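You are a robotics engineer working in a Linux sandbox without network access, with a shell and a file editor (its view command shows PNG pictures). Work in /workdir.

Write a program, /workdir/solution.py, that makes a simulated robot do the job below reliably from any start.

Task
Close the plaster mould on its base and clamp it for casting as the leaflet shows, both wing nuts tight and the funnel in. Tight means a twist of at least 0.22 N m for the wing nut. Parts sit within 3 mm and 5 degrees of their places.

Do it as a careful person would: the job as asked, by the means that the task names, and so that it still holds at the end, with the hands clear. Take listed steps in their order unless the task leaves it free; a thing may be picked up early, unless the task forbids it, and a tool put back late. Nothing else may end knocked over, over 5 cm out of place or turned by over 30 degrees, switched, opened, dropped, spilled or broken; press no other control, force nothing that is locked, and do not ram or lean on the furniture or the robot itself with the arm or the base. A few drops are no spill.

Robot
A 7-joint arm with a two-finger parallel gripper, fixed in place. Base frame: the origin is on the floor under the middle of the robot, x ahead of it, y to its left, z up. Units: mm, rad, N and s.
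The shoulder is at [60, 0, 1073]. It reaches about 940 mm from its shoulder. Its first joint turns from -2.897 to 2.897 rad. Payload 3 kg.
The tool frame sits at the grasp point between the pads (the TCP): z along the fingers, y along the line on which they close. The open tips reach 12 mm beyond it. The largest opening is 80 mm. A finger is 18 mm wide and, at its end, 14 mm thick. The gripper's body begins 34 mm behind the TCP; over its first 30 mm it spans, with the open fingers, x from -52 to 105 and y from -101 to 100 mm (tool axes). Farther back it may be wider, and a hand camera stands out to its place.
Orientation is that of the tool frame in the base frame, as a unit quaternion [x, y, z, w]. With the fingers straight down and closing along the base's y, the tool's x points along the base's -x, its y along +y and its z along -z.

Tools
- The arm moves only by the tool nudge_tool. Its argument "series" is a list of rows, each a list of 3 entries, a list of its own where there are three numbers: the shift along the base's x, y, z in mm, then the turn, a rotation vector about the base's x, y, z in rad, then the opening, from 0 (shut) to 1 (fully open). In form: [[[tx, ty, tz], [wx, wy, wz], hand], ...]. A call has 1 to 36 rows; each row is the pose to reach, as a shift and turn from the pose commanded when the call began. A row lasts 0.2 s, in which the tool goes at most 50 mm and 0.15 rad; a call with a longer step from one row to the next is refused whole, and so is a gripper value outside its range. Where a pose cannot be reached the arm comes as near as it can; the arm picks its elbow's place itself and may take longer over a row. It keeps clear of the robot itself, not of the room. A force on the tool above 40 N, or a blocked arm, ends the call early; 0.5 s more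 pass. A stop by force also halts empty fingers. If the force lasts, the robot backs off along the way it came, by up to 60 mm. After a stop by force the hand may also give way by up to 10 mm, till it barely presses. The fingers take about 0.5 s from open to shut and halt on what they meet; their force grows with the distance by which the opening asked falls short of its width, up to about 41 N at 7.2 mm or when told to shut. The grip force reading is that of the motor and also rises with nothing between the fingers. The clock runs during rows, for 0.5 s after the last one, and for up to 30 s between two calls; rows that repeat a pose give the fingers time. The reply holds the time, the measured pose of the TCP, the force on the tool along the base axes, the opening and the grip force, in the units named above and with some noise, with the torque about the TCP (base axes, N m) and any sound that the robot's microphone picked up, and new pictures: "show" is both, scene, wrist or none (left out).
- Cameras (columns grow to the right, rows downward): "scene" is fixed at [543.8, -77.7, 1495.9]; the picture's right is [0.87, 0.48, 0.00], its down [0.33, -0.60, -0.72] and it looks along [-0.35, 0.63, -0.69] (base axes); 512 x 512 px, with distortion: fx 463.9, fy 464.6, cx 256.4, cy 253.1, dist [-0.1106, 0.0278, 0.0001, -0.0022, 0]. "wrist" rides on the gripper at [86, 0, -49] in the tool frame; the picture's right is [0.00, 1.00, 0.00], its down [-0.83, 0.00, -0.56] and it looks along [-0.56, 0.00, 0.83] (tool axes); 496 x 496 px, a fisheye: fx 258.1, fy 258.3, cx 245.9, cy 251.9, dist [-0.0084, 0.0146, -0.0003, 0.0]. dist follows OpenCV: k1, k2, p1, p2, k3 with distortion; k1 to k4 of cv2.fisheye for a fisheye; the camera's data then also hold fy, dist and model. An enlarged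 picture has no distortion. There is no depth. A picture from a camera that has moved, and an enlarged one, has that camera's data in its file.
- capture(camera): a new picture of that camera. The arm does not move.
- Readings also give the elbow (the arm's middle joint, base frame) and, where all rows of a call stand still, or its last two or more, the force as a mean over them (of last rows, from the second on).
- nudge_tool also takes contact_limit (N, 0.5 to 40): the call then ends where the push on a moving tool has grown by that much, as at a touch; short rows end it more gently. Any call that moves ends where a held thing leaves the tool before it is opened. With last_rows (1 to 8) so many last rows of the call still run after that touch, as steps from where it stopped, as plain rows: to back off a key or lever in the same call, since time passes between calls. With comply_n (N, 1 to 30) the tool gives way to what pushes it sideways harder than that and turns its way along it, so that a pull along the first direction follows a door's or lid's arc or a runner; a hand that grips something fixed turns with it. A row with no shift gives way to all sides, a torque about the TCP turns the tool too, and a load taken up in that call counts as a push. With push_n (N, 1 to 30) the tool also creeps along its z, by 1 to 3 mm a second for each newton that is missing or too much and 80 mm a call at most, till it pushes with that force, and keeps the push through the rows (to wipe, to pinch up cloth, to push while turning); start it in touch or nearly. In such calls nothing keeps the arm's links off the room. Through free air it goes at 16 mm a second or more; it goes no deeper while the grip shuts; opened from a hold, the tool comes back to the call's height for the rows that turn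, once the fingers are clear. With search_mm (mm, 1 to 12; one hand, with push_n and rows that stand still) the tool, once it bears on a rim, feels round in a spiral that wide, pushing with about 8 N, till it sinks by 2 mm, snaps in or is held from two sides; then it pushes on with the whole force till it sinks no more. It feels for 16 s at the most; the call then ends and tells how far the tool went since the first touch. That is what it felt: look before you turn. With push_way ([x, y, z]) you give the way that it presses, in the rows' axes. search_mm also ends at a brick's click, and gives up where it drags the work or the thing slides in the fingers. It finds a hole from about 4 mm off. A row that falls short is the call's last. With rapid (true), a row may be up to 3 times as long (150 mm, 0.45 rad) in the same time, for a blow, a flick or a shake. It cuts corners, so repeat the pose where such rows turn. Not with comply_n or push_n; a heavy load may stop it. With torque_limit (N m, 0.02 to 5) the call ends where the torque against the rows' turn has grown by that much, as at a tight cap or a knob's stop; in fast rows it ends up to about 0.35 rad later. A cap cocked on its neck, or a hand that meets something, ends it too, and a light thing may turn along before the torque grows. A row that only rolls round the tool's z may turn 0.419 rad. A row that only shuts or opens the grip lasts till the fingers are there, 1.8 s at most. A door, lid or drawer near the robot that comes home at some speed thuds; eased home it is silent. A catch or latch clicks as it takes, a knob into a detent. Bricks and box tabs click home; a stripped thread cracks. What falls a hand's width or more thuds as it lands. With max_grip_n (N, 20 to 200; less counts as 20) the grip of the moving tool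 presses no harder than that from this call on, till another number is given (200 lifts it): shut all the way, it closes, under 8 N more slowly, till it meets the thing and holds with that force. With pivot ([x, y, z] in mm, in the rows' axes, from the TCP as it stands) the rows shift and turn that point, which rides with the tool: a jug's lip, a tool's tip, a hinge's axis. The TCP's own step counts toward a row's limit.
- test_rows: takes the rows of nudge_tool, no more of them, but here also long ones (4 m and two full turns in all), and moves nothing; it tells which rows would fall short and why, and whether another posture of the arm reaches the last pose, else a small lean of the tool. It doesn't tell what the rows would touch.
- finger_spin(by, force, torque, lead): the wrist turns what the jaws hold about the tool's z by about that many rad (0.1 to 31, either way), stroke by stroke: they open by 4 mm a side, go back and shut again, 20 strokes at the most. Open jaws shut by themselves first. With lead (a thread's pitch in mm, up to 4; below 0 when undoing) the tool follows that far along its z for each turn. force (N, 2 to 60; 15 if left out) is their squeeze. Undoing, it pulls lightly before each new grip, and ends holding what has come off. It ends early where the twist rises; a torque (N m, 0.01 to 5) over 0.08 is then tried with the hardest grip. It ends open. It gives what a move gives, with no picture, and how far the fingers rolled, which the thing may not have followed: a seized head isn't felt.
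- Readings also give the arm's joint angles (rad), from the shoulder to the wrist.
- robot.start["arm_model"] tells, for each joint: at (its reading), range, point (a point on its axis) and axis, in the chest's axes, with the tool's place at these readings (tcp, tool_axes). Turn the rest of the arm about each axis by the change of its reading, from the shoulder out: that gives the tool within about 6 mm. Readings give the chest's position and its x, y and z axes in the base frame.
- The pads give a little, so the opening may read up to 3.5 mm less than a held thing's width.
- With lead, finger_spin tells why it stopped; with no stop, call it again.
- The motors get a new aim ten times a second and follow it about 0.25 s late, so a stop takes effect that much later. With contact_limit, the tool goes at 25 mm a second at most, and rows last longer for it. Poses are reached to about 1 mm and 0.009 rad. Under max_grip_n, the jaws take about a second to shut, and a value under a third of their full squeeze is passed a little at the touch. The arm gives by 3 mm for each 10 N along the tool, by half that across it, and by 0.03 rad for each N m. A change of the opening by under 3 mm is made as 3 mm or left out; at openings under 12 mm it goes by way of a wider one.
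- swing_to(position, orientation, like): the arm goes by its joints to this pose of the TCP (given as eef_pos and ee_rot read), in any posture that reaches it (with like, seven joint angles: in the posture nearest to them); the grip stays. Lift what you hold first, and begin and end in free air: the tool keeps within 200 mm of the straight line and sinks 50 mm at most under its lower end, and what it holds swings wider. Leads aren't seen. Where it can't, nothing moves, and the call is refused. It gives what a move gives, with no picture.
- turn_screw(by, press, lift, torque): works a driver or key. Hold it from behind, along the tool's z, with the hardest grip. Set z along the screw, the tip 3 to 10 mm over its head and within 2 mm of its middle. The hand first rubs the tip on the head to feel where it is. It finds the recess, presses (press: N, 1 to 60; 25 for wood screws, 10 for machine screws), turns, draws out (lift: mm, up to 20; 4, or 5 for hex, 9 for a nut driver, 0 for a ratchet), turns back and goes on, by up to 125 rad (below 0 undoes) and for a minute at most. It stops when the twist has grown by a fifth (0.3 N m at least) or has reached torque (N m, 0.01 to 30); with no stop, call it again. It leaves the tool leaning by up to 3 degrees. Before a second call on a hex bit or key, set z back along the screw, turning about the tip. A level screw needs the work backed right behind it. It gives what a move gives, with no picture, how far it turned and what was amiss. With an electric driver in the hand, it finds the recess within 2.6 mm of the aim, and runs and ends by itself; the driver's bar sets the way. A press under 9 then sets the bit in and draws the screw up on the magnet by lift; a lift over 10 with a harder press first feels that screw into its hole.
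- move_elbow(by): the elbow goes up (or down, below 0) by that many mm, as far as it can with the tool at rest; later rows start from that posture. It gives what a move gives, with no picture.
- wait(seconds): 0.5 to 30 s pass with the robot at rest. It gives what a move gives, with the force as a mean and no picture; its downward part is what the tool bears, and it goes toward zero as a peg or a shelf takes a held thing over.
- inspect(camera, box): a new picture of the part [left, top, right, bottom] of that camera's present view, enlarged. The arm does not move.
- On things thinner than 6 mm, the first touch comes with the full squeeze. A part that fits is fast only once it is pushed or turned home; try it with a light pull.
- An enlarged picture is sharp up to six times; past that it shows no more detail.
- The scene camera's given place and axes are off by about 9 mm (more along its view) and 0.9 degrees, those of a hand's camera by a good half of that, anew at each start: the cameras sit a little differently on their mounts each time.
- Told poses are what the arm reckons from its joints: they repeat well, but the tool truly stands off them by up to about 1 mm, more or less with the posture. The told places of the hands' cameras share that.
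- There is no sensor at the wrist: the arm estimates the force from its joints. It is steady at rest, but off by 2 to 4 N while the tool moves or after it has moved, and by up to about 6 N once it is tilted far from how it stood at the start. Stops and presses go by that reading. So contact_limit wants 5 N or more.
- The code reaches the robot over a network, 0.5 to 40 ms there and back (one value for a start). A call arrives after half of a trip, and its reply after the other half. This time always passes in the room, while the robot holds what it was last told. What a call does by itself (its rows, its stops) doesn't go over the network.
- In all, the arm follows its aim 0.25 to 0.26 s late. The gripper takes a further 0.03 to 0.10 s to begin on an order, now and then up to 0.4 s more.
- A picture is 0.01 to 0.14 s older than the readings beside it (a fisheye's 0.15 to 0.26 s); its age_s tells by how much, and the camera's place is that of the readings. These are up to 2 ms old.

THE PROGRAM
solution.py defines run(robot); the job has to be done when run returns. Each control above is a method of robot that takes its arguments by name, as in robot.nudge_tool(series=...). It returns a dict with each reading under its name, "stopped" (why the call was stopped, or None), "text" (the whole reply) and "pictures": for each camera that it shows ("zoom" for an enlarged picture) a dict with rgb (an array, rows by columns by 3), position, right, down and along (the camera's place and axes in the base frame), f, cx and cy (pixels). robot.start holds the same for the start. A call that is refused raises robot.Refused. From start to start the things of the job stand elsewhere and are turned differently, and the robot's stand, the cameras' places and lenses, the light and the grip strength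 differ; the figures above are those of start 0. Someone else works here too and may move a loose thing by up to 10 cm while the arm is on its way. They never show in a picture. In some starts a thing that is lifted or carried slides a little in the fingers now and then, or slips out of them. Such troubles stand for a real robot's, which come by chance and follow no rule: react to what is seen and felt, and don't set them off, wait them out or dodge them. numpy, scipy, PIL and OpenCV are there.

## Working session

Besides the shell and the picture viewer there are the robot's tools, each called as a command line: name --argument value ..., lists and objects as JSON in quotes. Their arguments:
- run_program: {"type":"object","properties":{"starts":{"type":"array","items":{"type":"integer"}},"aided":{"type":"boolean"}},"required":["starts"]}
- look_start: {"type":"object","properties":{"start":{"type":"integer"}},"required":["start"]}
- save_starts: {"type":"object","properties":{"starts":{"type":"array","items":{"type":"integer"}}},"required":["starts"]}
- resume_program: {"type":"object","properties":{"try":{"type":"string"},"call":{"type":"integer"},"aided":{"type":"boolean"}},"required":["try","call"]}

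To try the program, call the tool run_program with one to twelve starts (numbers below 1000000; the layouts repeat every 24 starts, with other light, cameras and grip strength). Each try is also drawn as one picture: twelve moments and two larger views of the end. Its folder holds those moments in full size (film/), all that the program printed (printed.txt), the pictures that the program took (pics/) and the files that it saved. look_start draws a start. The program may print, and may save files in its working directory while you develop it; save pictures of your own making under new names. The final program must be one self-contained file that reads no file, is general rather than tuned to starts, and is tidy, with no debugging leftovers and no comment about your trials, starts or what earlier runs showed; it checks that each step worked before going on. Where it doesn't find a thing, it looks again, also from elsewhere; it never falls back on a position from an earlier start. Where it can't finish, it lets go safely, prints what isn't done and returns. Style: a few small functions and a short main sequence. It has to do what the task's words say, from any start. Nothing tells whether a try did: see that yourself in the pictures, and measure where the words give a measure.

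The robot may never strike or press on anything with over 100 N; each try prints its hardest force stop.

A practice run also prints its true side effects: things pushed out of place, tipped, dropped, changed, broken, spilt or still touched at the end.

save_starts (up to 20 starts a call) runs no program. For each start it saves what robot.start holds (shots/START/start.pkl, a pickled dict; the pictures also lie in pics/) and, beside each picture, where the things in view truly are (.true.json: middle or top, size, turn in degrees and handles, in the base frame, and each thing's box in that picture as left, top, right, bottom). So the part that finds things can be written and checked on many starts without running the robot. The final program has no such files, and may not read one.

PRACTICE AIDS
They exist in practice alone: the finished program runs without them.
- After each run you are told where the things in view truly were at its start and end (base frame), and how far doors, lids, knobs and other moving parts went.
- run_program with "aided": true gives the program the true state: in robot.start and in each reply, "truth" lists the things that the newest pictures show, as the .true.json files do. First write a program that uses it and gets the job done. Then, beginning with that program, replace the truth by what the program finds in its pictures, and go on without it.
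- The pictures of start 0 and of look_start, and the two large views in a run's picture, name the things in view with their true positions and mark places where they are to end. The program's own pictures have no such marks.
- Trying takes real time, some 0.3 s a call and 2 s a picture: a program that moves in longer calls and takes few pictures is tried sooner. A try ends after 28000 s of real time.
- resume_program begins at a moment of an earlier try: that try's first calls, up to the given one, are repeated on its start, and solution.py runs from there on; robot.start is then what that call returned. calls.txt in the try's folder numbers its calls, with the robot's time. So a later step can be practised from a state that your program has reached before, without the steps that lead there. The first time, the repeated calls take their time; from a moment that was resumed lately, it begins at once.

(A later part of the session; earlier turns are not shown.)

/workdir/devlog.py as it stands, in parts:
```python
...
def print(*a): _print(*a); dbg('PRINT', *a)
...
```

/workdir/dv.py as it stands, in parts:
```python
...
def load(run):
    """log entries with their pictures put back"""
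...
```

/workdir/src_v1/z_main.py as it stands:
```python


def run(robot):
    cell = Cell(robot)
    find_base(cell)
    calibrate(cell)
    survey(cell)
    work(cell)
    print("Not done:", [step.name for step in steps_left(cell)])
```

```bash
cd /workdir && cat src/f_steps.py src/z_main.py
```

```text
# ---------------------------------------------------------------- choosing grips

def over_table(tool):
    return min(lowest(PALM, tool), lowest(CAMERA, tool)) - TABLE


def way_in(cell, tool, opening, skipped, least):
    """The hand's room, up to 10, at a pose and on its way there; no more is measured once it is under the least."""
    room = min(10, over_table(tool))
    for back in 0, 20, 42:
        if room > least:
            room = min(room, cell.room(tool @ pose(z=back / tool[2, 2]), opening, skipped))
    return room


def snagged(cell, tool):
    return sum(np.less(apart(tool, T), (70, 25)).all() for T in cell.snags)


def ease(cell, tool, opening, skipped):
    """Up to 10 for a pose of the hand that has room and that the arm reaches; else minus infinity."""
    strain = cell.arm.strain(tool) if tool[2, 2] < -0.3 else np.inf
    room = way_in(cell, tool, opening, skipped, 2) if strain < np.inf else 0
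    return room - strain - 9 * snagged(cell, tool) if room > 2 else -np.inf


def odd_pinch(cell, thing):
    """The best of many more ways to hold a thing that lies far off or in a tight corner; None if none has room."""
    rng, choices = np.random.default_rng(0), list(product(thing.kind.waists, (1, -1)))
    low, high = np.array([[-40, 0, -0.8, -0.2, -22, -17, 0], [62, 1, 0.8, 0.2, 22, 17, 11]])
    best = [(-np.inf, 0, (low + high) / 2, None) for _ in choices]
    for size in np.geomspace(1, 0.03, 24):
        hopeful = sorted(range(len(choices)), key=lambda i: -best[i][0])[:int(4 + 1.5 * size * len(choices))]
        for i in islice(cycle(hopeful), 300):
            x = np.clip(best[i][2] + size * (high - low) * rng.normal(0, 0.4, 7) * (rng.random(7) < 0.6), low, high)
            grip = pinch(thing.kind, thing.pose, *choices[i], *x)
            hold = bite(thing.kind.shape, grip.tool, grip.width) if grip else 0
            if hold > 0.07:
                tool = thing.pose @ grip.start
                room = min(np.add(cell.arm.leeway(tool), (6, 0)))
                cost = grip.cost / 2 + 0.4 / hold + 4 * snagged(cell, tool)
                if room - cost > best[i][0]:
                    room = min(room, way_in(cell, tool, grip.opening, [thing], best[i][0] + cost))
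                    best[i] = max(best[i], (room - cost, room, x, grip), key=lambda rated: rated[0])
    return max((rated for rated in best if rated[1] > 1), key=lambda rated: rated[0], default=[None])[-1]


def any_grips(thing):
    kind = thing.kind
    return [*kind.grips, *kind.rough_grips] if thing.upright else pinches(kind, tuple(thing.pose[2, :3].round(2)))


def can_take(cell, thing, *skipped):
    return any(ease(cell, thing.pose @ grip.start, grip.opening, (thing, *skipped)) > -np.inf
               for grip in any_grips(thing))


def boxed_in(cell, thing, goal):
    """The loose things that the hand could no longer take if this one were at the goal."""
    with thing.supposed_at(goal):
        return [other for other in cell.loose() if other is not thing and norm(other.middle - thing.middle) < 280
                and not can_take(cell, other) and can_take(cell, other, thing)]


def choose_grip(cell, thing, grips, goals, beside=(), accept=None):
    """The merit, the grip and the goal that leave the hand most room, where it takes the thing and where it lets go."""
    known, best = {}, (-np.inf, None, None)

    def merit(tool, opening):
        key = (tool.round(2) + 0.0).tobytes(), opening
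        if key not in known:
            known[key] = ease(cell, tool, opening, (thing, *beside))
        return known[key]

    for grip in sorted(grips, key=lambda grip: grip.cost):
        if 20 - grip.cost <= best[0]:
            break
        here = merit(thing.pose @ grip.start, grip.opening) - grip.cost
        for goal in goals:
            if here + 10 > best[0]:
                total = here + merit(goal @ grip.tool, grip.width + 7)
                if total > best[0] and (accept is None or accept(grip, goal)):
                    best = total, grip, goal
    return best


def plan(cell, thing):
    """The best way to take the thing straight to the next place for its kind; a nut needs the wrist wound back."""
    kind = thing.kind
    step = next(step for step in steps_left(cell) if step.kind is kind)
    alike = [0] if kind is half else [0, 180] if kind in (yoke, bar) else ROUND
    direct = kind.grips if thing.upright else any_grips(thing) if kind is funnel else []
    return choose_grip(cell, thing, direct, [cell.base.pose @ step.place @ pose(rz=turn * DEG) for turn in alike],
                       [other for other in cell.all(half) if other.step and kind is half],
                       lambda grip, goal: kind is not nut or cell.arm.twist(goal @ grip.tool) > 150 * DEG)


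def free_spots(cell, thing):
    """Some spots of the bare table, near and roomy ones first; a thing that has to be turned up needs more room."""
    table, shape = righted(cell.base.pose) @ pose(z=-SLAB), thing.kind.shape
    others = np.vstack([apply(where, other.skin)[:, :2] for other, where in cell.bodies(thing)])
    spots, chosen, shunned = [], [], thing.stops + [T[:3, 3] for T in cell.snags]
    for x, y in product(range(-320, 321, 20), range(-120, 141, 20)):
        spot = apply(table, (x, y, 0))
        room = norm(others - spot[:2], axis=1).min() - norm((shape.high - shape.low)[:2]) / 2
        if abs(x) > 100 and room > 6 and 380 < norm(spot[:2] - cell.arm.shoulder[:2]) < (760 if thing.upright else 720):
            spots.append((norm(spot[:2] - thing.middle[:2]) - 4 * min(room, 50 if thing.upright else 130), spot))
    for _, spot in sorted(spots, key=lambda rated: rated[0]):
        if len(chosen) < 6 and all(norm(spot[:2] - other[:2]) > 70 for other in chosen + shunned):
            chosen.append(spot)
    return chosen


def laid(shape, way, spot):
    """The shape's poses on a spot, lying this way, at all headings."""
    return [pose(*spot, rz=turn * DEG) @ stood(shape, way) for turn in range(0, 360, 30)]


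def turned_up(thing):
    """Ways to let go of a fallen thing that are a step nearer to upright."""
    if tilt(thing.pose) > 150 * DEG:
        return [thing.pose @ pose(ry=turn * DEG) for turn in (90, -90, 80, -80)]
    return [righted(thing.pose, share * thing.kind.rocks * DEG) for share in (0, 0.5, 1) if thing.kind.rocks]


def next_move(cell, thing, ways, spots):
    """A grip and a goal that lay the thing in one of the ways on one of the spots, so that the work can go on; or None.

    A fallen thing may be let go a little over the table, which leaves the hand more room to turn it.
    """
    kind, verdicts, foresight, fall = thing.kind, {}, iter([True] * 36), 0 if thing.upright else 7

    def leads_on(_, goal):
        if goal.tobytes() not in verdicts:
            settles = tilt(goal) < (kind.rocks + 1) * DEG
            with thing.supposed_at(pose(*spot - Z) @ stood(kind.shape, righted(goal) if settles else goal)):
                verdict = plan(cell, thing)[0] > (10 if settles else 0) and not boxed_in(cell, thing, thing.pose)
                if not verdict and not settles and next(foresight, False):
                    verdict = next_move(cell, thing, turned_up(thing), [spot])
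            verdicts[goal.tobytes()] = verdict
        return verdicts[goal.tobytes()]

    grips_here = [grip for grip in any_grips(thing) if ease(cell, thing.pose @ grip.start, grip.opening, [thing]) > -np.inf]
    for way, spot in product(ways, spots):
        _, grip, goal = choose_grip(cell, thing, grips_here, laid(kind.shape, way, spot + fall * Z), accept=leads_on)
        if grip:
            return grip, goal
    return None


# ---------------------------------------------------------------- taking and setting

IN_HAND = 2.5, 0.6, 2.5, 0.015, 0.06, 0.006
ASKEW = 4, 3, 4, 0.15, 0.15, 0.15
SETTLED = 2, 2, 2, 0.03, 0.03, 0.05
EMPTY = 2


def sight(cell, thing, reach, spread=CLOSE):
    """The pose at which a new picture shows the thing, within this reach of where it was; or None."""
    kind, before, view = thing.kind, thing.pose, cell.look(thing.corners() if reach < 30 else None)
    guesses = [before, *islice(search([view], kind, before, (reach, reach)), 30 if thing.upright else 0)]
    found, score = cell.best_fit([view], kind, guesses, spread, [thing])
    if score < CERTAIN:
        return sight(cell, thing, 130, LEVEL) if reach < 30 and thing.upright else None
    return found @ pose(rz=np.pi) if apart(found, before)[1] > 90 and kind is not half else found


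def locate(cell, thing):
    """Looks twice at a loose thing; tells whether it lies still, about where it was."""
    before, first, second = thing.pose, sight(cell, thing, 15), sight(cell, thing, 15)
    if second is None:
        cell.lose(thing)
        raise Trouble(f"the {thing.kind.name} is not where it was")
    thing.put(second)
    return first is not None and apart(first, second)[0] < 2 and np.less(apart(second, before), (8, 10)).all()


def clearance(thing, tool):
    """The step back along the tool that brings the fingertips over the thing."""
    return pose(z=(apply(thing.pose, thing.kind.shape.skin)[:, 2].max() + 19 - tool[2, 3]) / tool[2, 2])


def pick_up(cell, thing, grip):
    """Takes the thing; tells False, and leaves it, if it is no longer where it was."""
    arm, name, hold = cell.arm, thing.kind.name, grip.start
    arm.opening, back = grip.opening, clearance(thing, thing.pose @ hold)
    cell.travel(arm.within_reach(pose(z=28) @ thing.pose @ hold @ back))
    if not locate(cell, thing):
        return False
    arm.go(thing.pose @ hold @ back)
    if arm.go(thing.pose @ hold, 4, contact_limit=8) or apart(arm.pose, thing.pose @ hold)[0] < 2.5:
        arm.jaws(0)
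        if abs(arm.width - grip.width) < 3 or hold is not grip.tool and arm.width > 5:
            thing.carrier, thing.place = arm, inv(grip.tool)
            if arm.rise(32 if thing.kind is funnel else 20, 5, contact_limit=15):
                return True
            thing.put(thing.pose)
        arm.jaws(grip.opening)
    cell.snags.append(arm.aim)
    arm.move(arm.within_reach(arm.aim @ back), 10)
    cell.lose(thing)
    raise Trouble(f"the {name} was not taken up")


def measure_grasp(cell, views, thing):
    """Corrects where the thing sits in the fingers, also if it has slid or swung; tells whether it is seen there."""
    best = 0, None
    for spread, slide, swing in product((IN_HAND, ASKEW), (0, 9, 18), (0, 0.2, -0.2)):
        guess = pose(z=slide, ry=swing) @ thing.place
        x, support = fit([(view, thing.kind.shape, lambda x: inv(cell.mount) @ pose(*x) @ guess)
                          for view in cell.seeing(views, thing)], spread, (8, 5, 3, 2, 1.2, 0.8))
        best = max(best, (support - 0.06 * (spread is ASKEW), pose(*x) @ guess), key=lambda fitted: fitted[0])
        if best[0] > 0.75:
            break
    seen = best[0] > SURE and cell.arm.width > EMPTY
    thing.place = best[1] if seen else thing.place
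    return seen


def lower(arm, tool, press):
    """Presses the load down at this pose of the tool; tells whether it got there."""
    arm.go(pose(z=-2 - 0.3 * press) @ tool, 2.5, contact_limit=press)
    return arm.pose[2, 3] - tool[2, 3] < 2 and arm.width > EMPTY


def let_go(cell, thing, play, carrier=None):
    """Opens the fingers and draws them back over the thing; from under a yoke's bridge they first come out level."""
    arm = cell.arm
    arm.move(arm.pose)
    thing.put(thing.pose, carrier)
    arm.jaws(min(80, arm.width + play))
    if thing.kind is yoke and tilt(arm.pose, -1) > 40 * DEG:
        arm.move(nudged(arm.aim, -24 * unit(arm.aim[:3, 2] * [1, 1, 0])), 6)
    back = arm.within_reach(arm.aim @ clearance(thing, arm.pose))
    arm.move(back, 6)
    arm.rise(26, 14)


def put_down(cell, thing, goal):
    """Sets the held thing on the table; one that may have rocked or rolled is then looked for."""
    cell.travel(pose(z=18) @ goal @ inv(thing.place))
    seen = measure_grasp(cell, [cell.look(), cell.look(thing.corners())], thing)
    tool = goal @ inv(thing.place)
    cell.arm.go(pose(z=-min(15, over_table(tool) - 2)) @ tool, 2.5, contact_limit=10)
    let_go(cell, thing, 14)
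    thing.put(pose(*thing.pose[:2, 3] - goal[:2, 3]) @ goal)
    if not seen or tilt(goal) > 2 * DEG or lowest(thing.kind.shape, goal) > TABLE + 3:
        cell.lose(thing)


def free_hand(cell):
    """Puts down what the hand still holds; what has slipped out of it is to be looked for."""
    arm = cell.arm
    for thing in cell.held():
        arm.jaws(0)
        if arm.width < EMPTY:
            cell.lose(thing)
            arm.rise(30)
        else:
            arm.rise(40, 5, contact_limit=15)
            ways = righted(thing.pose), thing.pose, righted(arm.pose, up=-1) @ thing.place
            goals = [goal for way, spot in product(ways, free_spots(cell, thing)[:3]) for goal in laid(thing.kind.shape, way, spot)]
            put_down(cell, thing, max(goals, key=lambda goal: round(ease(cell, goal @ inv(thing.place), arm.width + 14, [thing]), -1)))


def fetch(cell, thing):
    """Moves a loose thing to a free spot, as near upright as the hand can set it; tells whether there was a way."""
    ways = [righted(thing.pose)] if thing.upright else turned_up(thing) + [thing.pose]
    move = next_move(cell, thing, ways, free_spots(cell, thing)) if len(thing.stops) < 3 else None
    if move and pick_up(cell, thing, move[0]):
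        put_down(cell, thing, move[1])
        thing.stops.append(thing.middle)
    return move is not None


def move_off(cell, thing):
    thing.stops.append(thing.middle)
    return fetch(cell, thing)


def fish_out(cell, thing):
    """Takes a thing in whatever way the hand has room for, and puts it down in the open; tells whether there was a way."""
    grip = odd_pinch(cell, thing)
    if grip and pick_up(cell, thing, grip):
        free_hand(cell)
    return grip is not None


def make_way(cell, thing):
    """For a thing that cannot be fetched: moves a neighbour out of the hand's way, or fishes it out."""
    near = sorted(cell.loose(), key=lambda other: norm(other.middle - thing.middle))[1:]
    near = [other for other in near if other.kind is not funnel and norm(other.middle - thing.middle) < 220]
    in_the_way = [] if can_take(cell, thing) else [other for other in near if can_take(cell, thing, other)]
    if not (any(move_off(cell, other) for other in in_the_way) or fish_out(cell, thing)
            or any(move_off(cell, other) for other in near)):
        cell.lose(thing)
        raise Trouble(f"there is no way to take the {thing.kind.name}")


# ---------------------------------------------------------------- the steps of the leaflet

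def steps_left(cell):
    return [step for step in STEPS if not any(thing.step is step for thing in cell.things)]


def sits(cell, thing, step):
    """Whether the thing is in the step's place; a nut may be anywhere on the thread of its stud."""
    kind, off = thing.kind, inv(cell.base.pose @ step.place) @ thing.pose
    shift = apply(off, kind.shape.middle) - kind.shape.middle
    if kind is nut:
        return norm(shift[:2]) < 3 and -11 < shift[2] < 2.5 and tilt(off) < 9 * DEG
    turn = 0 if len(kind.turns) == 1 else wrapped(heading(off), 2 * np.pi if kind is half else np.pi)
    return norm(shift) < 2.3 and max(tilt(off), abs(turn)) < 3.5 * DEG


def on_base(cell, thing):
    return (abs(apply(inv(cell.base.pose), thing.middle)[:2]) < BASE.high[:2] + 15).all()


def hover(cell, thing, step, place):
    """Holds the thing near its place, and measures it and the base in the same pictures."""
    taken = thing.place
    cell.travel(cell.base.pose @ step.hover @ place @ inv(thing.place))
    target = apply(cell.base.pose @ place @ inv(thing.pose), thing.corners())
    views = [cell.look(), cell.look(np.vstack([thing.corners(), target]))]
    if not measure_grasp(cell, views, thing) or apart(thing.place, taken)[1] > 18:
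        raise Trouble(f"the {thing.kind.name} does not sit well in the fingers")
    if not cell.measure(views, cell.base):
        refind_base(cell)
        cell.travel(cell.base.pose @ step.hover @ place @ inv(thing.place))


def seat(cell, thing, step, place):
    """Presses the thing home, and sees that it has stayed level; a half slides the last bit sideways, round the plug."""
    arm = cell.arm
    for _ in range(3):
        hover(cell, thing, step, place)
        tool = cell.base.pose @ place @ inv(thing.place)
        if step.kind is half:
            arm.go(pose(*cell.base.pose[:3, 1] * 8 * np.sign(step.hover[1, 3])) @ pose(z=2) @ tool)
            arm.go(pose(z=1) @ tool, 1.5, contact_limit=6)
        else:
            arm.go(pose(z=step.hover[2, 3] - 7) @ tool)
        if lower(arm, tool, 6 if step.kind is nut else 12):
            if not measure_grasp(cell, [cell.look(thing.corners())], thing) or tilt(thing.pose) < 4.5 * DEG:
                return
        arm.rise(max(5, tool[2, 3] + step.hover[2, 3] - arm.aim[2, 3]), 5, contact_limit=15)
    raise Trouble(f"the {step.name} does not go down")


def start_thread(arm, thing):
    """Turns the held nut about its stud as far as the wrist allows, pressing lightly."""
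    axis, angle = righted(thing.pose), arm.twist(arm.aim) + 95 * DEG
    arm.follow([axis @ pose(z=-1.6 * s, rz=-angle * s) @ inv(axis) @ arm.aim
                for s in np.linspace(0, 1, int(angle / 0.14) + 2)[1:]], torque_limit=0.3)
    thing.place = pose(z=-0.6) @ thing.place


def tighten(cell, thing):
    """Drives the wings round with the edges of the fingers till the twist stops them twice; False if the thread doesn't take."""
    arm, stops, lag = cell.arm, 0, 48 * DEG
    arm.opening = 26
    for stroke in range(24):
        fork = max((tool_at((0, 0, 19), towards) for towards in (0, np.pi)),
                   key=lambda T: (arm.strain(thing.pose @ T) < 2.5, arm.twist(thing.pose @ T)))
        cell.travel(pose(z=30) @ righted(thing.pose) @ fork)
        if not cell.measure([cell.look(thing.corners())], thing, (1, 1, 2, 0.02, 0.02, 0.15)):
            cell.lose(thing)
            raise Trouble("the wing nut is not seen on its stud")
        if stops >= 2 and thing.place[2, 3] < BAR_TOP + 1.5:
            return True
        if stroke >= 7 and thing.place[2, 3] > NUT_START - 1.5:
            return False
        start = righted(thing.pose) @ fork
        if arm.go(start, 5, contact_limit=8):
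            arm.move(arm.aim @ pose(rz=min(np.pi + lag, arm.twist(start) + 98 * DEG)), torque_limit=0.4)
            stops = stops + 1 if "torque" in arm.stop else 0
            turned = max(0, arm.twist(start) - arm.twist(arm.pose) - lag)
            thing.place = thing.place @ pose(z=-THREAD * turned / (2 * np.pi), rz=-turned)
            arm.move(arm.aim @ pose(rz=-0.25))
        arm.rise(30, 15)
    raise Trouble("the wing nut does not get tight")


def bring(cell, things, step):
    """Takes one of the things to the step's place, or does what has to come before that. What lies on the base goes first."""
    plans = {thing: plan(cell, thing) for thing in things}
    thing = max(things, key=lambda thing: plans[thing][0] + 100 * on_base(cell, thing))
    _, grip, goal = plans[thing]
    if any(fetch(cell, other) for other in things
           if not plans[other][1] and (not grip or step.kind is half or on_base(cell, other))):
        return
    if not grip:
        return make_way(cell, thing)
    place = inv(cell.base.pose) @ goal
    if any(fetch(cell, other) for other in boxed_in(cell, thing, goal)) or not pick_up(cell, thing, grip):
        return
    seat(cell, thing, step, place)
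    if step.kind is nut:
        start_thread(cell.arm, thing)
    let_go(cell, thing, 3.5 if step is STEPS[2] else 8, cell.base)
    views = [cell.look(), cell.look(thing.corners())]
    if not (cell.measure(views, cell.base) and cell.measure(views, thing, SETTLED) and sits(cell, thing, step)):
        cell.lose(thing)
        raise Trouble(f"the {step.name} is not seen in its place")


def advance(cell):
    """Does the next thing that the job needs; tells whether all is done."""
    free_hand(cell)
    for kind, count in STOCK:
        while kind.grips and len(cell.all(kind)) < count:
            seek(cell, kind)
    step = steps_left(cell)[0]
    things = [thing for thing in cell.loose() if thing.kind is step.kind]
    for thing in (thing for thing in things if sits(cell, thing, step)):
        thing.put(thing.pose, cell.base)
        if step.kind is not nut or all(tighten(cell, each) for each in [thing] + [n for n in cell.all(nut) if n.step]):
            thing.step = step
            return not steps_left(cell)
    bring(cell, things, step)
    return False


def take_stock(cell):
    find_base(cell)
    calibrate(cell)
    survey(cell)
    return True


def stand_clear(cell):
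    free_hand(cell)
    cell.arm.rise(max(0, TABLE + 300 - cell.arm.pose[2, 3]))
    return True


def persist(action, cell, troubles):
    """Repeats an action till it tells that it is done, or has met with so many troubles."""
    for _ in range(70):
        try:
            if action(cell):
                return True
        except (Trouble, cell.robot.Refused) as trouble:
            print(f"Trouble: {trouble}.")
            troubles -= 1
            if not troubles:
                break
    return False


def run(robot):
    cell = Cell(robot)
    if persist(take_stock, cell, 3):
        persist(advance, cell, 12)
    persist(stand_clear, cell, 3)
    left = [step.name for step in steps_left(cell)]
    print("Not done: " + ", ".join(left) if left else "The mould is closed and clamped, and the funnel is in.")
```

```bash
cd /workdir && cat devlog.py off.py calls.py seg.sh shots.sh rs.sh mkres.py; ls runs/035_start23; cat runs/035_start23/calls.txt | head -20; cat runs/035_start23/printed.txt | head -20
```

```text
# ---- development only
import time as _time
class Logged:
    def __init__(s, robot):
        s._r = robot; s.start = robot.start; s.Refused = robot.Refused; s.log = [('start', {}, robot.start)]; s.states = {}
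    def __getattr__(s, name):
        f = getattr(s._r, name)
        def g(**k):
            s.states[len(s.log) - 1 + _R[1]] = _state()
            if len(s.log) > globals().get('CAP', 1000): raise SystemExit('cap')
            r = f(**k); s.log.append((name, k, r))
            if r.get('stopped') and 'as was asked' not in r['stopped']: dbg('   stopped:', str(r['stopped'])[:70], 'F', r.get('ft_force'), 'Mz', r['moment'][2], r['eef_pos'])
            return r
        return g
    def save(s):
        import pickle
        out = []
        for n, k, r in s.log:
            r = dict(r)
            r['pictures'] = {c: {**p, 'rgb': None} for c, p in (r.get('pictures') or {}).items()}
            out.append((n, k, r))
        pickle.dump(out, open('log.pkl', 'wb'))
        s.states[len(s.log) - 1 + _R[1]] = _state(); pickle.dump(s.states, open('states.pkl', 'wb'))
_C = [None]
_init = Cell.__init__
def _ini(s, robot): _init(s, robot); _C[0] = s
Cell.__init__ = _ini
def _state():
    c = _C[0]
    if c is None: return None
    return dict(things=[(t.kind.name, 'arm' if t.carrier is c.arm else 'base' if t.carrier else None, t.place.tolist(), {'step': t.step and t.step.name}) for t in c.things], last_seen=None if c.last_seen is None else c.last_seen.tolist(),
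                mount=c.mount.tolist(), told_mount=c.told_mount.tolist(), white=None if c.white is None else c.white.tolist(), aim=c.arm.aim.tolist(), opening=float(c.arm.opening),
                lens={k: np.asarray(v).tolist() for k, v in c.lens.items() if k != 'rgb'}, shoulder=c.arm.shoulder.tolist())
def restore(robot, S):
    c = Cell.__new__(Cell); a = Arm.__new__(Arm); a.robot = c.robot = robot; c.arm = a
    a.note(robot.wait(seconds=0.5)); a.aim, a.opening, a.shoulder = np.array(S['aim']), S['opening'], np.array(S['shoulder'])
    c.lens, c.mount, c.told_mount, c.white = S['lens'], np.array(S['mount']), np.array(S['told_mount']), np.array(S['white'])
    kinds = {k.name: k for k in globals().values() if isinstance(k, Kind)}
    c.things = [Thing(kinds[n], np.array(p)) for n, _, p, _ in S['things']]; c.base = c.things[0]
    for t, (_, car, _, more) in zip(c.things, S['things']): t.carrier = {'arm': a, 'base': c.base, None: None}[car]; t.step = next((x for x in STEPS if x.name == more['step']), None)
    c.snags = []; c.last_seen = np.array(S.get('last_seen') or a.pose[:3, 3])
    _C[0] = c
    return c
_R = [None]; _lines = []; _shots = []
np.set_printoptions(precision=1, suppress=True, linewidth=160)
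def dbg(*a):
    _lines.append(f'[{len(_R[0].log) - 1 + _R[1]}] ' + ' '.join(str(x) for x in a))
def rel(cell, T):
    D = inv(cell.base.pose) @ T if cell.base else T
    return f'{D[:3, 3]} yaw {heading(D) / DEG:.1f} tilt {tilt(D) / DEG:.1f}'
def _draw(view, items):
    im = view.data['rgb'].copy()
    for shape, T in items:
        Tc = inv(view.camera) @ T
        for u, v in view.pixels(apply(Tc, view.visible_edges(shape, Tc)[:, :3])):
            cv2.circle(im, (int(round(u * 16)), int(round(v * 16))), 13, (255, 0, 255), -1, cv2.LINE_AA, 4)
    return im
def shot(view, shape, T, label):
    im = _draw(view, [(shape, T)]); n = len(_R[0].log) - 1 + _R[1]
    cv2.putText(im, f'{n} {label}', (4, 18), 0, .6, (255, 0, 0), 2)
    cv2.imwrite(f'dbg_{n:03d}_{len(_shots):03d}.jpg', im[..., ::-1]); _shots.append(n)
_refine, _fits = refine, []
def refine(*a, **k):
    r = _refine(*a, **k); _fits.append(r); return r
_bf, _measure, _quiet = Cell.best_fit, Cell.measure, [False]
def best_fit(s, views, kind, *a, **k):
    r = _bf(s, views, kind, *a, **k)
    if not _quiet[0]:
        dbg('fit', kind.name, len(views), f'{r[1]:.2f}', rel(s, r[0]) if r[0] is not None else '', 'LOW' if r[1] < CERTAIN else '')
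        if r[0] is not None and len(views) < 3: shot(views[-1], kind.shape, r[0], f'{kind.name} {r[1]:.2f}')
    return r
_fa = fit_anyhow
def fit_anyhow(cell, views, kind, point, reach):
    _quiet[0] = True; _fits.clear(); t = _time.process_time(); R = _fa(cell, views, kind, point, reach); _quiet[0] = False; r = (R + [(None, 0)])[0]; reach = reach[0]
    rival = [f[1] for f in sorted(_fits, key=lambda f: -f[1]) if r[0] is not None and (norm(apply(f[0], kind.shape.middle) - apply(r[0], kind.shape.middle)) > 6 or f[0][:3, 2] @ r[0][:3, 2] < .95)]
    dbg('ANYHOW', kind.name, len(views), f'reach {reach:.0f} score {r[1]:.2f}', f'next {rival[0]:.2f}' if rival else '', rel(cell, r[0]) if r[0] is not None else '', f'{_time.process_time() - t:.0f}s', _truth(cell, kind, r[0]))
    if r[0] is not None: shot(views[-1], kind.shape, r[0], f'any {kind.name} {r[1]:.2f}')
    return R
def _truth(cell, kind, T):
    for n, k, r in _R[0].log[::-1][:6]:
        c = [t for t in r.get('truth') or [] if kind.name.split()[-1] in t['name'] and 'rest' not in t['name']]
        if c and T is not None:
            m = apply(T, kind.shape.middle); t = min(c, key=lambda t: norm(t['centre'] - m)); return f"| true off {m - t['centre']} tilt {t['tilt']}"
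    return ''
def measure(s, views, thing, *a, **k):
    _fits.clear(); before = thing.pose; r = _measure(s, views, thing, *a, **k); T, sc = _fits[-1]
    D = inv(before) @ T
    dbg('measure', thing.kind.name, 'held' if thing.carrier is s.arm else '', f'{sc:.2f}', 'by', D[:3, 3], turn_of(D) / DEG, rel(s, T) if thing is not s.base and thing.carrier is not s.arm else '', '' if r else 'FAILED')
    if thing is not s.base or sc < .6: shot(views[-1], thing.kind.shape, T, f'{thing.kind.name} {sc:.2f}')
    return r
Cell.best_fit, Cell.measure = best_fit, measure
_mg, _fit, _sup = measure_grasp, fit, []
def fit(*a, **k):
    r = _fit(*a, **k); _sup.append(r[1]); return r
def measure_grasp(cell, views, thing):
    P = thing.place; _sup.clear(); r = _mg(cell, views, thing); D = thing.place @ inv(P)
    dbg('grasp', thing.kind.name, D[:3, 3], turn_of(D) / DEG, f'{max(_sup):.2f} w', cell.arm.width, '' if r else 'FAILED'); shot(views[-1], thing.kind.shape, thing.pose, 'grasp'); return r
_pu, _lo, _pd = pick_up, lower, put_down
def pick_up(cell, thing, g):
    A = thing.pose @ g.start
    dbg('PICK', thing.kind.name, f'cost {g.cost:.1f} lean {apart(g.start, g.tool)[1]:.0f} w {g.width}', rel(cell, A @ DOWN), 'room %.0f' % cell.room(A, g.opening, [thing]), 'spare %.0f twist %.0f' % (cell.arm.posture(A)[0], cell.arm.twist(A) / DEG))
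    return _pu(cell, thing, g)
def put_down(cell, thing, goal):
    A = goal @ inv(thing.place); dbg('PUT', thing.kind.name, rel(cell, goal), 'tool', rel(cell, A @ DOWN), 'room %.0f' % cell.room(A, cell.arm.width + 14, [thing])); return _pd(cell, thing, goal)
def lower(arm, tool, press):
    r = _lo(arm, tool, press); dbg('lower', r, arm.pose[:3, 3] - tool[:3, 3], _R[0].log[-1][2]['ft_force']); return r
# drops set off on purpose, to test the recovery: DROPS = {kind name: count}
DROPS, _follow, _rng = {}, Arm.follow, np.random.default_rng()
def follow(s, poses, **limits):
    held = _C[0].held() if _C[0] else []
    if held and not s.opening and len(poses) > 6 and not limits and DROPS.get(held[0].kind.name, 0) > 0 and _rng.random() < globals().get('CHANCE', 1):
        DROPS[held[0].kind.name] -= 1; k = int(_rng.integers(1, min(len(poses) - 2, 33))); rows = poses[:k + 2]
        series = [[(T[:3, 3] - s.aim[:3, 3]).tolist(), turn_of(T @ inv(s.aim)).tolist(), 0.0 if i < k else min(1.0, (s.width + 16) / 80)] for i, T in enumerate(rows)]
        s.note(s.robot.nudge_tool(series=series)); s.aim = s.pose if s.stop else rows[-1]; _follow(s, [s.aim] * 3)
        dbg('DROP', held[0].kind.name, f'row {k} of {len(poses)}', rel(_C[0], held[0].pose), 'w', s.width); raise Trouble('the part slipped out of the fingers')
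    r = _follow(s, poses, **limits)
    if 'short' in s.stop: dbg('   stopped: fell short', [l for l in _R[0].log[-1][2]['text'].split('\n') if 'reach' in l])
    return r
Arm.follow = follow
_print = print
def print(*a): _print(*a); dbg('PRINT', *a)
_run = run
def run(robot):
    import traceback, pickle
    robot = Logged(robot); _R[:] = [robot, globals().get('FROM', 0)]; t0 = _time.process_time()
    try: globals().get('trial', _run)(robot)
    except BaseException: _print(traceback.format_exc()[-90:]); dbg(traceback.format_exc())
    robot.save(); dbg(f'cpu {_time.process_time() - t0:.0f}')
    open('dbg.txt', 'w').write('\n'.join(_lines) + '\n')
"""offline cell from a saved state"""
import pickle, types, sys
src = ''.join(open(f'/workdir/src/{f}').read() for f in sorted(__import__('os').listdir('/workdir/src')) if f.endswith('.py'))
exec(src)
np.set_printoptions(precision=1, suppress=True, linewidth=160)
def offline(run, call):
    S = pickle.load(open(f'/workdir/runs/{run}/states.pkl', 'rb'))[call]
    c = Cell.__new__(Cell); a = Arm.__new__(Arm); a.robot = c.robot = None; c.arm = a; c.snags = []
    a.aim = a.pose = np.array(S['aim']); a.opening = a.width = S['opening']; a.shoulder = np.array(S['shoulder'])
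    c.lens, c.mount, c.told_mount, c.white = S['lens'], np.array(S['mount']), np.array(S['told_mount']), np.array(S['white'])
    kinds = {k.name: k for k in globals().values() if isinstance(k, Kind)}
    c.things = [Thing(kinds[n], np.array(p)) for n, _, p, _ in S['things']]; c.base = c.things[0]
    for t, (_, car, _, more) in zip(c.things, S['things']): t.carrier = {'arm': a, 'base': c.base, None: None}[car]; t.step = next((x for x in STEPS if x.name == more['step']), None)
    return c
def rel(cell, T):
    D = inv(cell.base.pose) @ T
    return f'{D[:3, 3]} yaw {heading(D) / DEG:.1f} tilt {np.degrees(tilt(D)):.1f}'
"""calls.py RUN from to name"""
import sys,pickle
L=pickle.load(open(f'/workdir/runs/{sys.argv[1]}/log.pkl','rb')); off=int(sys.argv[5]) if len(sys.argv)>5 else 0
for i in range(int(sys.argv[2]),min(int(sys.argv[3])+1,len(L)+off)):
    n,k,r=L[i-off]
    if n=='nudge_tool': print(i,len(k['series']),r['eef_pos'],'w',r['gripper_width'],r['gripper_force'],'F',r['ft_force'],(r['stopped'] or '')[8:40],[(*[int(c) for c in t['centre']],int(t['yaw']),t['tilt']) for t in r.get('truth') or [] if any(w in t['name'] for w in sys.argv[4].split(','))])
#!/bin/bash
# seg.sh RUN from to
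awk -v a=$2 -v b=$3 'match($0,/^\[[0-9]+\]/){n=substr($0,2,RLENGTH-2)+0; if(n>=a&&n<=b)print substr($0,1,150)}' /workdir/runs/$1/dbg.txt
#!/bin/bash
# shots.sh RUN from to cols scale
cd /workdir; python3 mont.py v/a.png ${4:-4} ${5:-0.75} $(ls runs/$1/dbg_*.jpg | awk -F'dbg_' -v a=$2 -v b=$3 '{n=substr($2,1,3)+0; if(n>=a&&n<=b)print}')
#!/bin/bash
# rs.sh RUN CALL steps-left-to-stop cap [drops dict]
cd /workdir
cat > x3.py <<X
CAP = $4
DROPS.update(${5:-{\}})
def trial(robot):
    cell = restore(robot, STATE)
    persist(lambda cell: advance(cell) or len(steps_left(cell)) <= $3, cell, 5); print(len(steps_left(cell)), 'left')
_print = lambda *a: None
X
python3 mkres.py $1 $2 x3.py && ./build.sh dev res.py
"""mkres.py RUN CALL body.py -> res.py (state after that call + body)"""
import sys, pickle
run, call, body = sys.argv[1], int(sys.argv[2]), sys.argv[3]
S = pickle.load(open(f'runs/{run}/states.pkl', 'rb'))[call]
open('res.py', 'w').write(f'from numpy import array\nFROM = {call}\nSTATE = {S!r}\n' + open(body).read())
calls.txt
dbg.txt
dbg_000_000.jpg
dbg_002_001.jpg
dbg_004_002.jpg
film
film.png
log.pkl
pics
printed.txt
solution.py
states.pkl
1 3.9 s nudge_tool
2 4.6 s nudge_tool
3 8.2 s nudge_tool
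4 8.9 s nudge_tool
5 13.7 s nudge_tool
6 14.3 s nudge_tool
7 14.9 s nudge_tool
Trouble: the arm did not get through (stopped in row 1: the arm was blocked (arm near the robot's body); the commanded pose is now the measured one).
Trouble: the arm did not get through (stopped in row 1: the arm was blocked (arm near the robot's body); the commanded pose is now the measured one).
Trouble: the arm did not get through (stopped in row 1: the arm was blocked (arm near the robot's body); the commanded pose is now the measured one).
Not done: foot plug, rear half, front half, first yoke, second yoke, collar, clamp bar, first wing nut, second wing nut, funnel
```

```bash
cd /workdir && python3 - <<'E'
import pickle,glob,numpy as np
L=pickle.load(open('runs/035_start23/log.pkl','rb'))
s=L[0][2]
print({k:v for k,v in s.items() if k not in('pictures','text')})
for n,k,r in L[1:]:
    print(n,len(k['series']),k['series'][0],k['series'][-1]); print(r['text'][:900]); print()
E
cat t13.py
```

```text
{'stopped': None, 'time': 0.0, 'eef_pos': [-128.7, 400.3, 1006.9], 'ee_rot': [0.0, 1.0, -0.001, 0.0], 'ft_force': [0.0, 0.0, 0.0], 'moment': [0.0, 0.0, 0.0], 'gripper_width': 80.0, 'gripper_force': 0.1, 'joint angles': [1.984, -0.23, 0.026, 2.505, 0.009, 0.867, 2.004], 'elbow': [55.0, 7.0, 1398.9], 'chest position': [-0.3, -0.1, 1073.0], 'chest axes': [[1.0, 0.0, 0.0], [0.0, 1.0, 0.0], [0.0, 0.0, 1.0]], 'arm_model': {'at': [1.98426, -0.22969, 0.02618, 2.50385, 0.00908, 0.86795, 2.00329], 'range': [[-2.86234, 2.86234], [-1.72788, 1.72788], [-2.86234, 2.86234], [0.10472, 3.03687], [-2.86234, 2.86234], [-0.57596, 3.12414], [-3.64774, 2.07694]], 'point': [[60.0, 0.0, 0.0], [60.0, 0.0, 0.0], [88.9, -65.9, 307.7], [54.6, 6.8, 326.5], [-91.5, 320.7, 141.0], [-91.5, 320.7, 141.0], [-128.5, 400.4, 33.9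]], 'axis': [[0.0, 0.0, 1.0], [-0.9157, -0.4018, 0.0], [0.0914, -0.2084, 0.9738], [-0.9052, -0.425, -0.006], [-0.3206, 0.6919, -0.6469], [-0.9077, -0.4197, 0.001], [-0.0007, -0.001, -1.0]], 'slides': [False, False, False, False, False, False, False], 'tcp': [-128.6, 400.3, -66.1], 'tool_axes': [[-1.0, -0.0006, 0.0007], [-0.0006, 1.0, -0.001], [-0.0007, -0.001, -1.0]]}}
nudge_tool 4 [[0.0, 0.0, 17.699999999999932], [-1.0581780937634139e-19, 6.798176620037956e-33, -2.5977526794184814e-35], 1.0] [[0.0, 0.0, 53.10000000000002], [-1.0581780937634139e-19, 6.798176620037956e-33, -2.5977526794184814e-35], 1.0]
time: 3.9
eef_pos: [-128.6, 400.8, 1012.5]
ee_rot: [0.0, 1.0, 0.0, -0.001]
ft_force: [1.1, 0.4, -0.4]
moment: [0.0, 0.05, -0.03]
gripper_width: 80.0
gripper_force: 0.1
joint angles: [1.974, -0.239, 0.035, 2.498, 0.012, 0.881, 2.0]
elbow: [55.1, 4.1, 1400.0]
joints allow a turn about the tool's z of: [0.0, -5.76]
chest position: [-0.4, 0.0, 1073.0]
chest axes: [[1.0, 0.0, 0.0001], [0.0, 1.0, -0.0001], [-0.0001, 0.0001, 1.0]]
stops so far: 1
stopped in row 2: the arm was blocked (arm near the robot's body); the commanded pose is now the measured one

nudge_tool 16 [[0.0, 0.0, 27.75], [0.0, 1.1622657350428895e-19, 0.0], 1.0] [[318.22014871014585, 173.5658769562146, 55.5], [0.0007749906829688758, -0.0018988809407417125, 0.7749906829688018], 1.0]
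time: 4.6
eef_pos: [-128.5, 400.7, 1012.2]
ee_rot: [0.0, 1.0, 0.0, -0.001]
ft_force: [2.7, 2.1, 1.2]
moment: [-0.16, 0.12, -0.01]
gripper_width: 80.0
gripper_force: 0.0
joint angles: [1.97, -0.237, 0.038, 2.498, 0.014, 0.881, 2.0]
elbow: [55.1, 4.1, 1400.0]
joints allow a turn about the tool's z of: [0.0, -5.76]
chest position: [-0.3, 0.0, 1073.0]
chest axes: [[1.0, 0.0, 0.0], [0.0, 1.0, -0.0001], [0.0, 0.0001, 1.0]]
stops so far: 2
stopped in row 1: the arm was blocked (arm near the robot's body); the commanded pose is now the measured one

nudge_tool 4 [[0.0, 0.0, 15.933333333333394], [0.0, 1.1622657350428895e-19, 0.0], 1.0] [[0.0, 0.0, 47.799999999999955], [0.0, 1.1622657350428895e-19, 0.0], 1.0]
time: 8.2
eef_pos: [-128.5, 400.5, 1012.0]
ee_rot: [0.0, 1.0, -0.001, 0.0]
ft_force: [2.1, 0.2, -0.1]
moment: [-0.02, 0.12, 0.01]
gripper_width: 80.0
gripper_force: 0.1
joint angles: [1.97, -0.237, 0.04, 2.498, 0.014, 0.881, 2.0]
elbow: [55.1, 4.1, 1400.0]
joints allow a turn about the tool's z of: [0.0, -5.76]
chest position: [-0.3, -0.1, 1073.0]
chest axes: [[1.0, 0.0, 0.0], [0.0, 1.0, 0.0], [0.0, 0.0, 1.0]]
stops so far: 3
stopped in row 1: the arm was blocked (arm near the robot's body); the commanded pose is now the measured one

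nudge_tool 16 [[0.0, 0.0, 28.0], [-1.0581780937634139e-19, 6.798176620037956e-33, -5.005165109902526e-35], 1.0] [[318.1201487101458, 173.8658769562146, 56.0], [0.001898880940741932, 0.0007749906829689656, 0.7749906829688018], 1.0]
time: 8.9
eef_pos: [-128.6, 400.7, 1012.2]
ee_rot: [0.0, 1.0, 0.0, -0.001]
ft_force: [2.5, -0.1, -0.1]
moment: [0.07, 0.19, 0.07]
gripper_width: 80.0
gripper_force: 0.1
joint angles: [1.967, -0.237, 0.044, 2.498, 0.014, 0.881, 1.998]
elbow: [55.1, 4.1, 1400.0]
joints allow a turn about the tool's z of: [0.0, -5.76]
chest position: [-0.3, 0.0, 1073.0]
chest axes: [[1.0, 0.0, 0.0], [0.0, 1.0, -0.0001], [0.0, 0.0001, 1.0]]
stops so far: 4
stopped in row 1: the arm was blocked (arm near the robot's body); the commanded pose is now the measured one

nudge_tool 4 [[0.0, 0.0, 15.933333333333394], [0.0, 1.1622657350428895e-19, 0.0], 1.0] [[0.0, 0.0, 47.799999999999955], [0.0, 1.1622657350428895e-19, 0.0], 1.0]
time: 13.7
eef_pos: [-128.5, 400.4, 1011.8]
ee_rot: [0.0, 1.0, -0.001, 0.0]
ft_force: [0.1, 0.5, 1.7]
moment: [-0.02, 0.0, -0.07]
gripper_width: 80.0
gripper_force: 0.1
joint angles: [1.963, -0.237, 0.045, 2.498, 0.016, 0.881, 1.998]
elbow: [53.8, 3.9, 1400.1]
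joints allow a turn about the tool's z of: [0.0, -5.76]
chest position: [-0.3, -0.1, 1073.0]
chest axes: [[1.0, 0.0, 0.0], [0.0, 1.0, 0.0], [0.0, 0.0, 1.0]]
stops so far: 5
stopped in row 1: the arm was blocked (arm near the robot's body); the commanded pose is now the measured one

nudge_tool 16 [[0.0, 0.0, 28.100000000000136], [-1.0581780937634139e-19, 6.798176620037956e-33, -5.005165109902526e-35], 1.0] [[318.1201487101458, 173.96587695621463, 56.200000000000045], [0.001898880940741932, 0.0007749906829689656, 0.7749906829688018], 1.0]
time: 14.3
eef_pos: [-128.5, 400.3, 1011.9]
ee_rot: [0.0, 1.0, -0.001, 0.0]
ft_force: [0.1, 0.5, 1.5]
moment: [-0.03, 0.0, -0.07]
gripper_width: 80.0
gripper_force: 0.2
joint angles: [1.965, -0.237, 0.045, 2.498, 0.016, 0.881, 1.998]
elbow: [53.8, 3.9, 1400.1]
joints allow a turn about the tool's z of: [0.0, -5.76]
chest position: [-0.3, -0.1, 1073.0]
chest axes: [[1.0, 0.0, 0.0], [0.0, 1.0, 0.0], [0.0, 0.0, 1.0]]
stops so far: 6
stopped in row 1: the arm was blocked (arm near the robot's body); the commanded pose is now the measured one

nudge_tool 3 [[0.0, 0.0, 19.050000000000068], [-1.0581780937634139e-19, 6.798176620037956e-33, -5.005165109902526e-35], 1.0] [[0.0, 0.0, 38.10000000000002], [-1.0581780937634139e-19, 6.798176620037956e-33, -2.5977526794184814e-35], 1.0]
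time: 14.9
eef_pos: [-128.5, 400.3, 1011.9]
ee_rot: [0.0, 1.0, -0.001, 0.0]
ft_force: [0.2, 0.4, 1.6]
moment: [-0.01, 0.01, -0.07]
gripper_width: 80.0
gripper_force: 0.1
joint angles: [1.965, -0.237, 0.045, 2.498, 0.016, 0.881, 1.998]
elbow: [53.8, 3.9, 1400.1]
joints allow a turn about the tool's z of: [0.0, -5.76]
chest position: [-0.3, -0.1, 1073.0]
chest axes: [[1.0, 0.0, 0.0], [0.0, 1.0, 0.0], [0.0, 0.0, 1.0]]
stops so far: 7
stopped in row 1: the arm was blocked (arm near the robot's body); the commanded pose is now the measured one

import pickle,numpy as np,glob
exec(open('src/a_geom.py').read()+open('src/b_parts.py').read()+open('src/c_view.py').read()+open('src/d_arm.py').read())
np.set_printoptions(precision=1,suppress=True)
L0=pickle.load(open('runs/026_start32/log.pkl','rb'))
M=L0[0][2]['arm_model']
def fk(q,chest):
    T=np.eye(4); P=[];A=[]
    for at,p,a,qi in zip(M['at'],M['point'],M['axis'],q):
        P.append(apply(T,p)+chest); A.append(T[:3,:3]@a); T=T@pose(*p,*np.multiply(a,qi-at))@pose(*-np.array(p,float))
    return np.array(P),np.array(A)
class R: start=L0[0][2]
arm=Arm(R)
if __name__=='__main__':
  L=pickle.load(open('runs/027_start32/log.pkl','rb'))
  S=pickle.load(open('runs/027_start32/states.pkl','rb'))
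  for i in (283,314,317):
    r=L[i-209][2]; P,A=fk(r['joint angles'],np.array(r['chest position'])); arm.note(r); T=arm.pose
    B=np.array(S[i]['things'][0][2]); d=apply(B,(78,0,152))-P[4]
    u=unit(P[4]-T[:3,3]+207*T[:3,2])
    print(i,'stud along a6',d@A[5],'along forearm',d@-A[4],'third',d@np.cross(A[5],A[4]),' a6.(z x u)',A[5]@np.cross(T[:3,2],u))
  rows=[]
  for f in sorted(glob.glob('runs/02[0-7]*/log.pkl')):
    for n,k,r in pickle.load(open(f,'rb')):
        if n!='nudge_tool': continue
        P,A=fk(r['joint angles'],np.array(r['chest position'])); arm.note(r); T=arm.pose
        x,y,_=apply(inv(T),P[4]); est=arm.posture(T)[1]+arm.twist(T)
        rows.append((tilt(T,-1)/DEG,wrapped(np.arctan2(y,x)-est)/DEG,P[4][2]-750))
        if 'leant' in r['text']: print(f,[l for l in r['text'].split('\n') if 'leant' in l])
  rows=np.array(rows)
  for a,b in((0,5),(5,20),(20,30),(30,40),(40,60),(60,90)):
    m=(rows[:,0]>=a)&(rows[:,0]<b)
    if m.any(): print(a,b,m.sum(),np.percentile(rows[m,1],[0,5,50,95,100]),'minW',rows[m,2].min())
```

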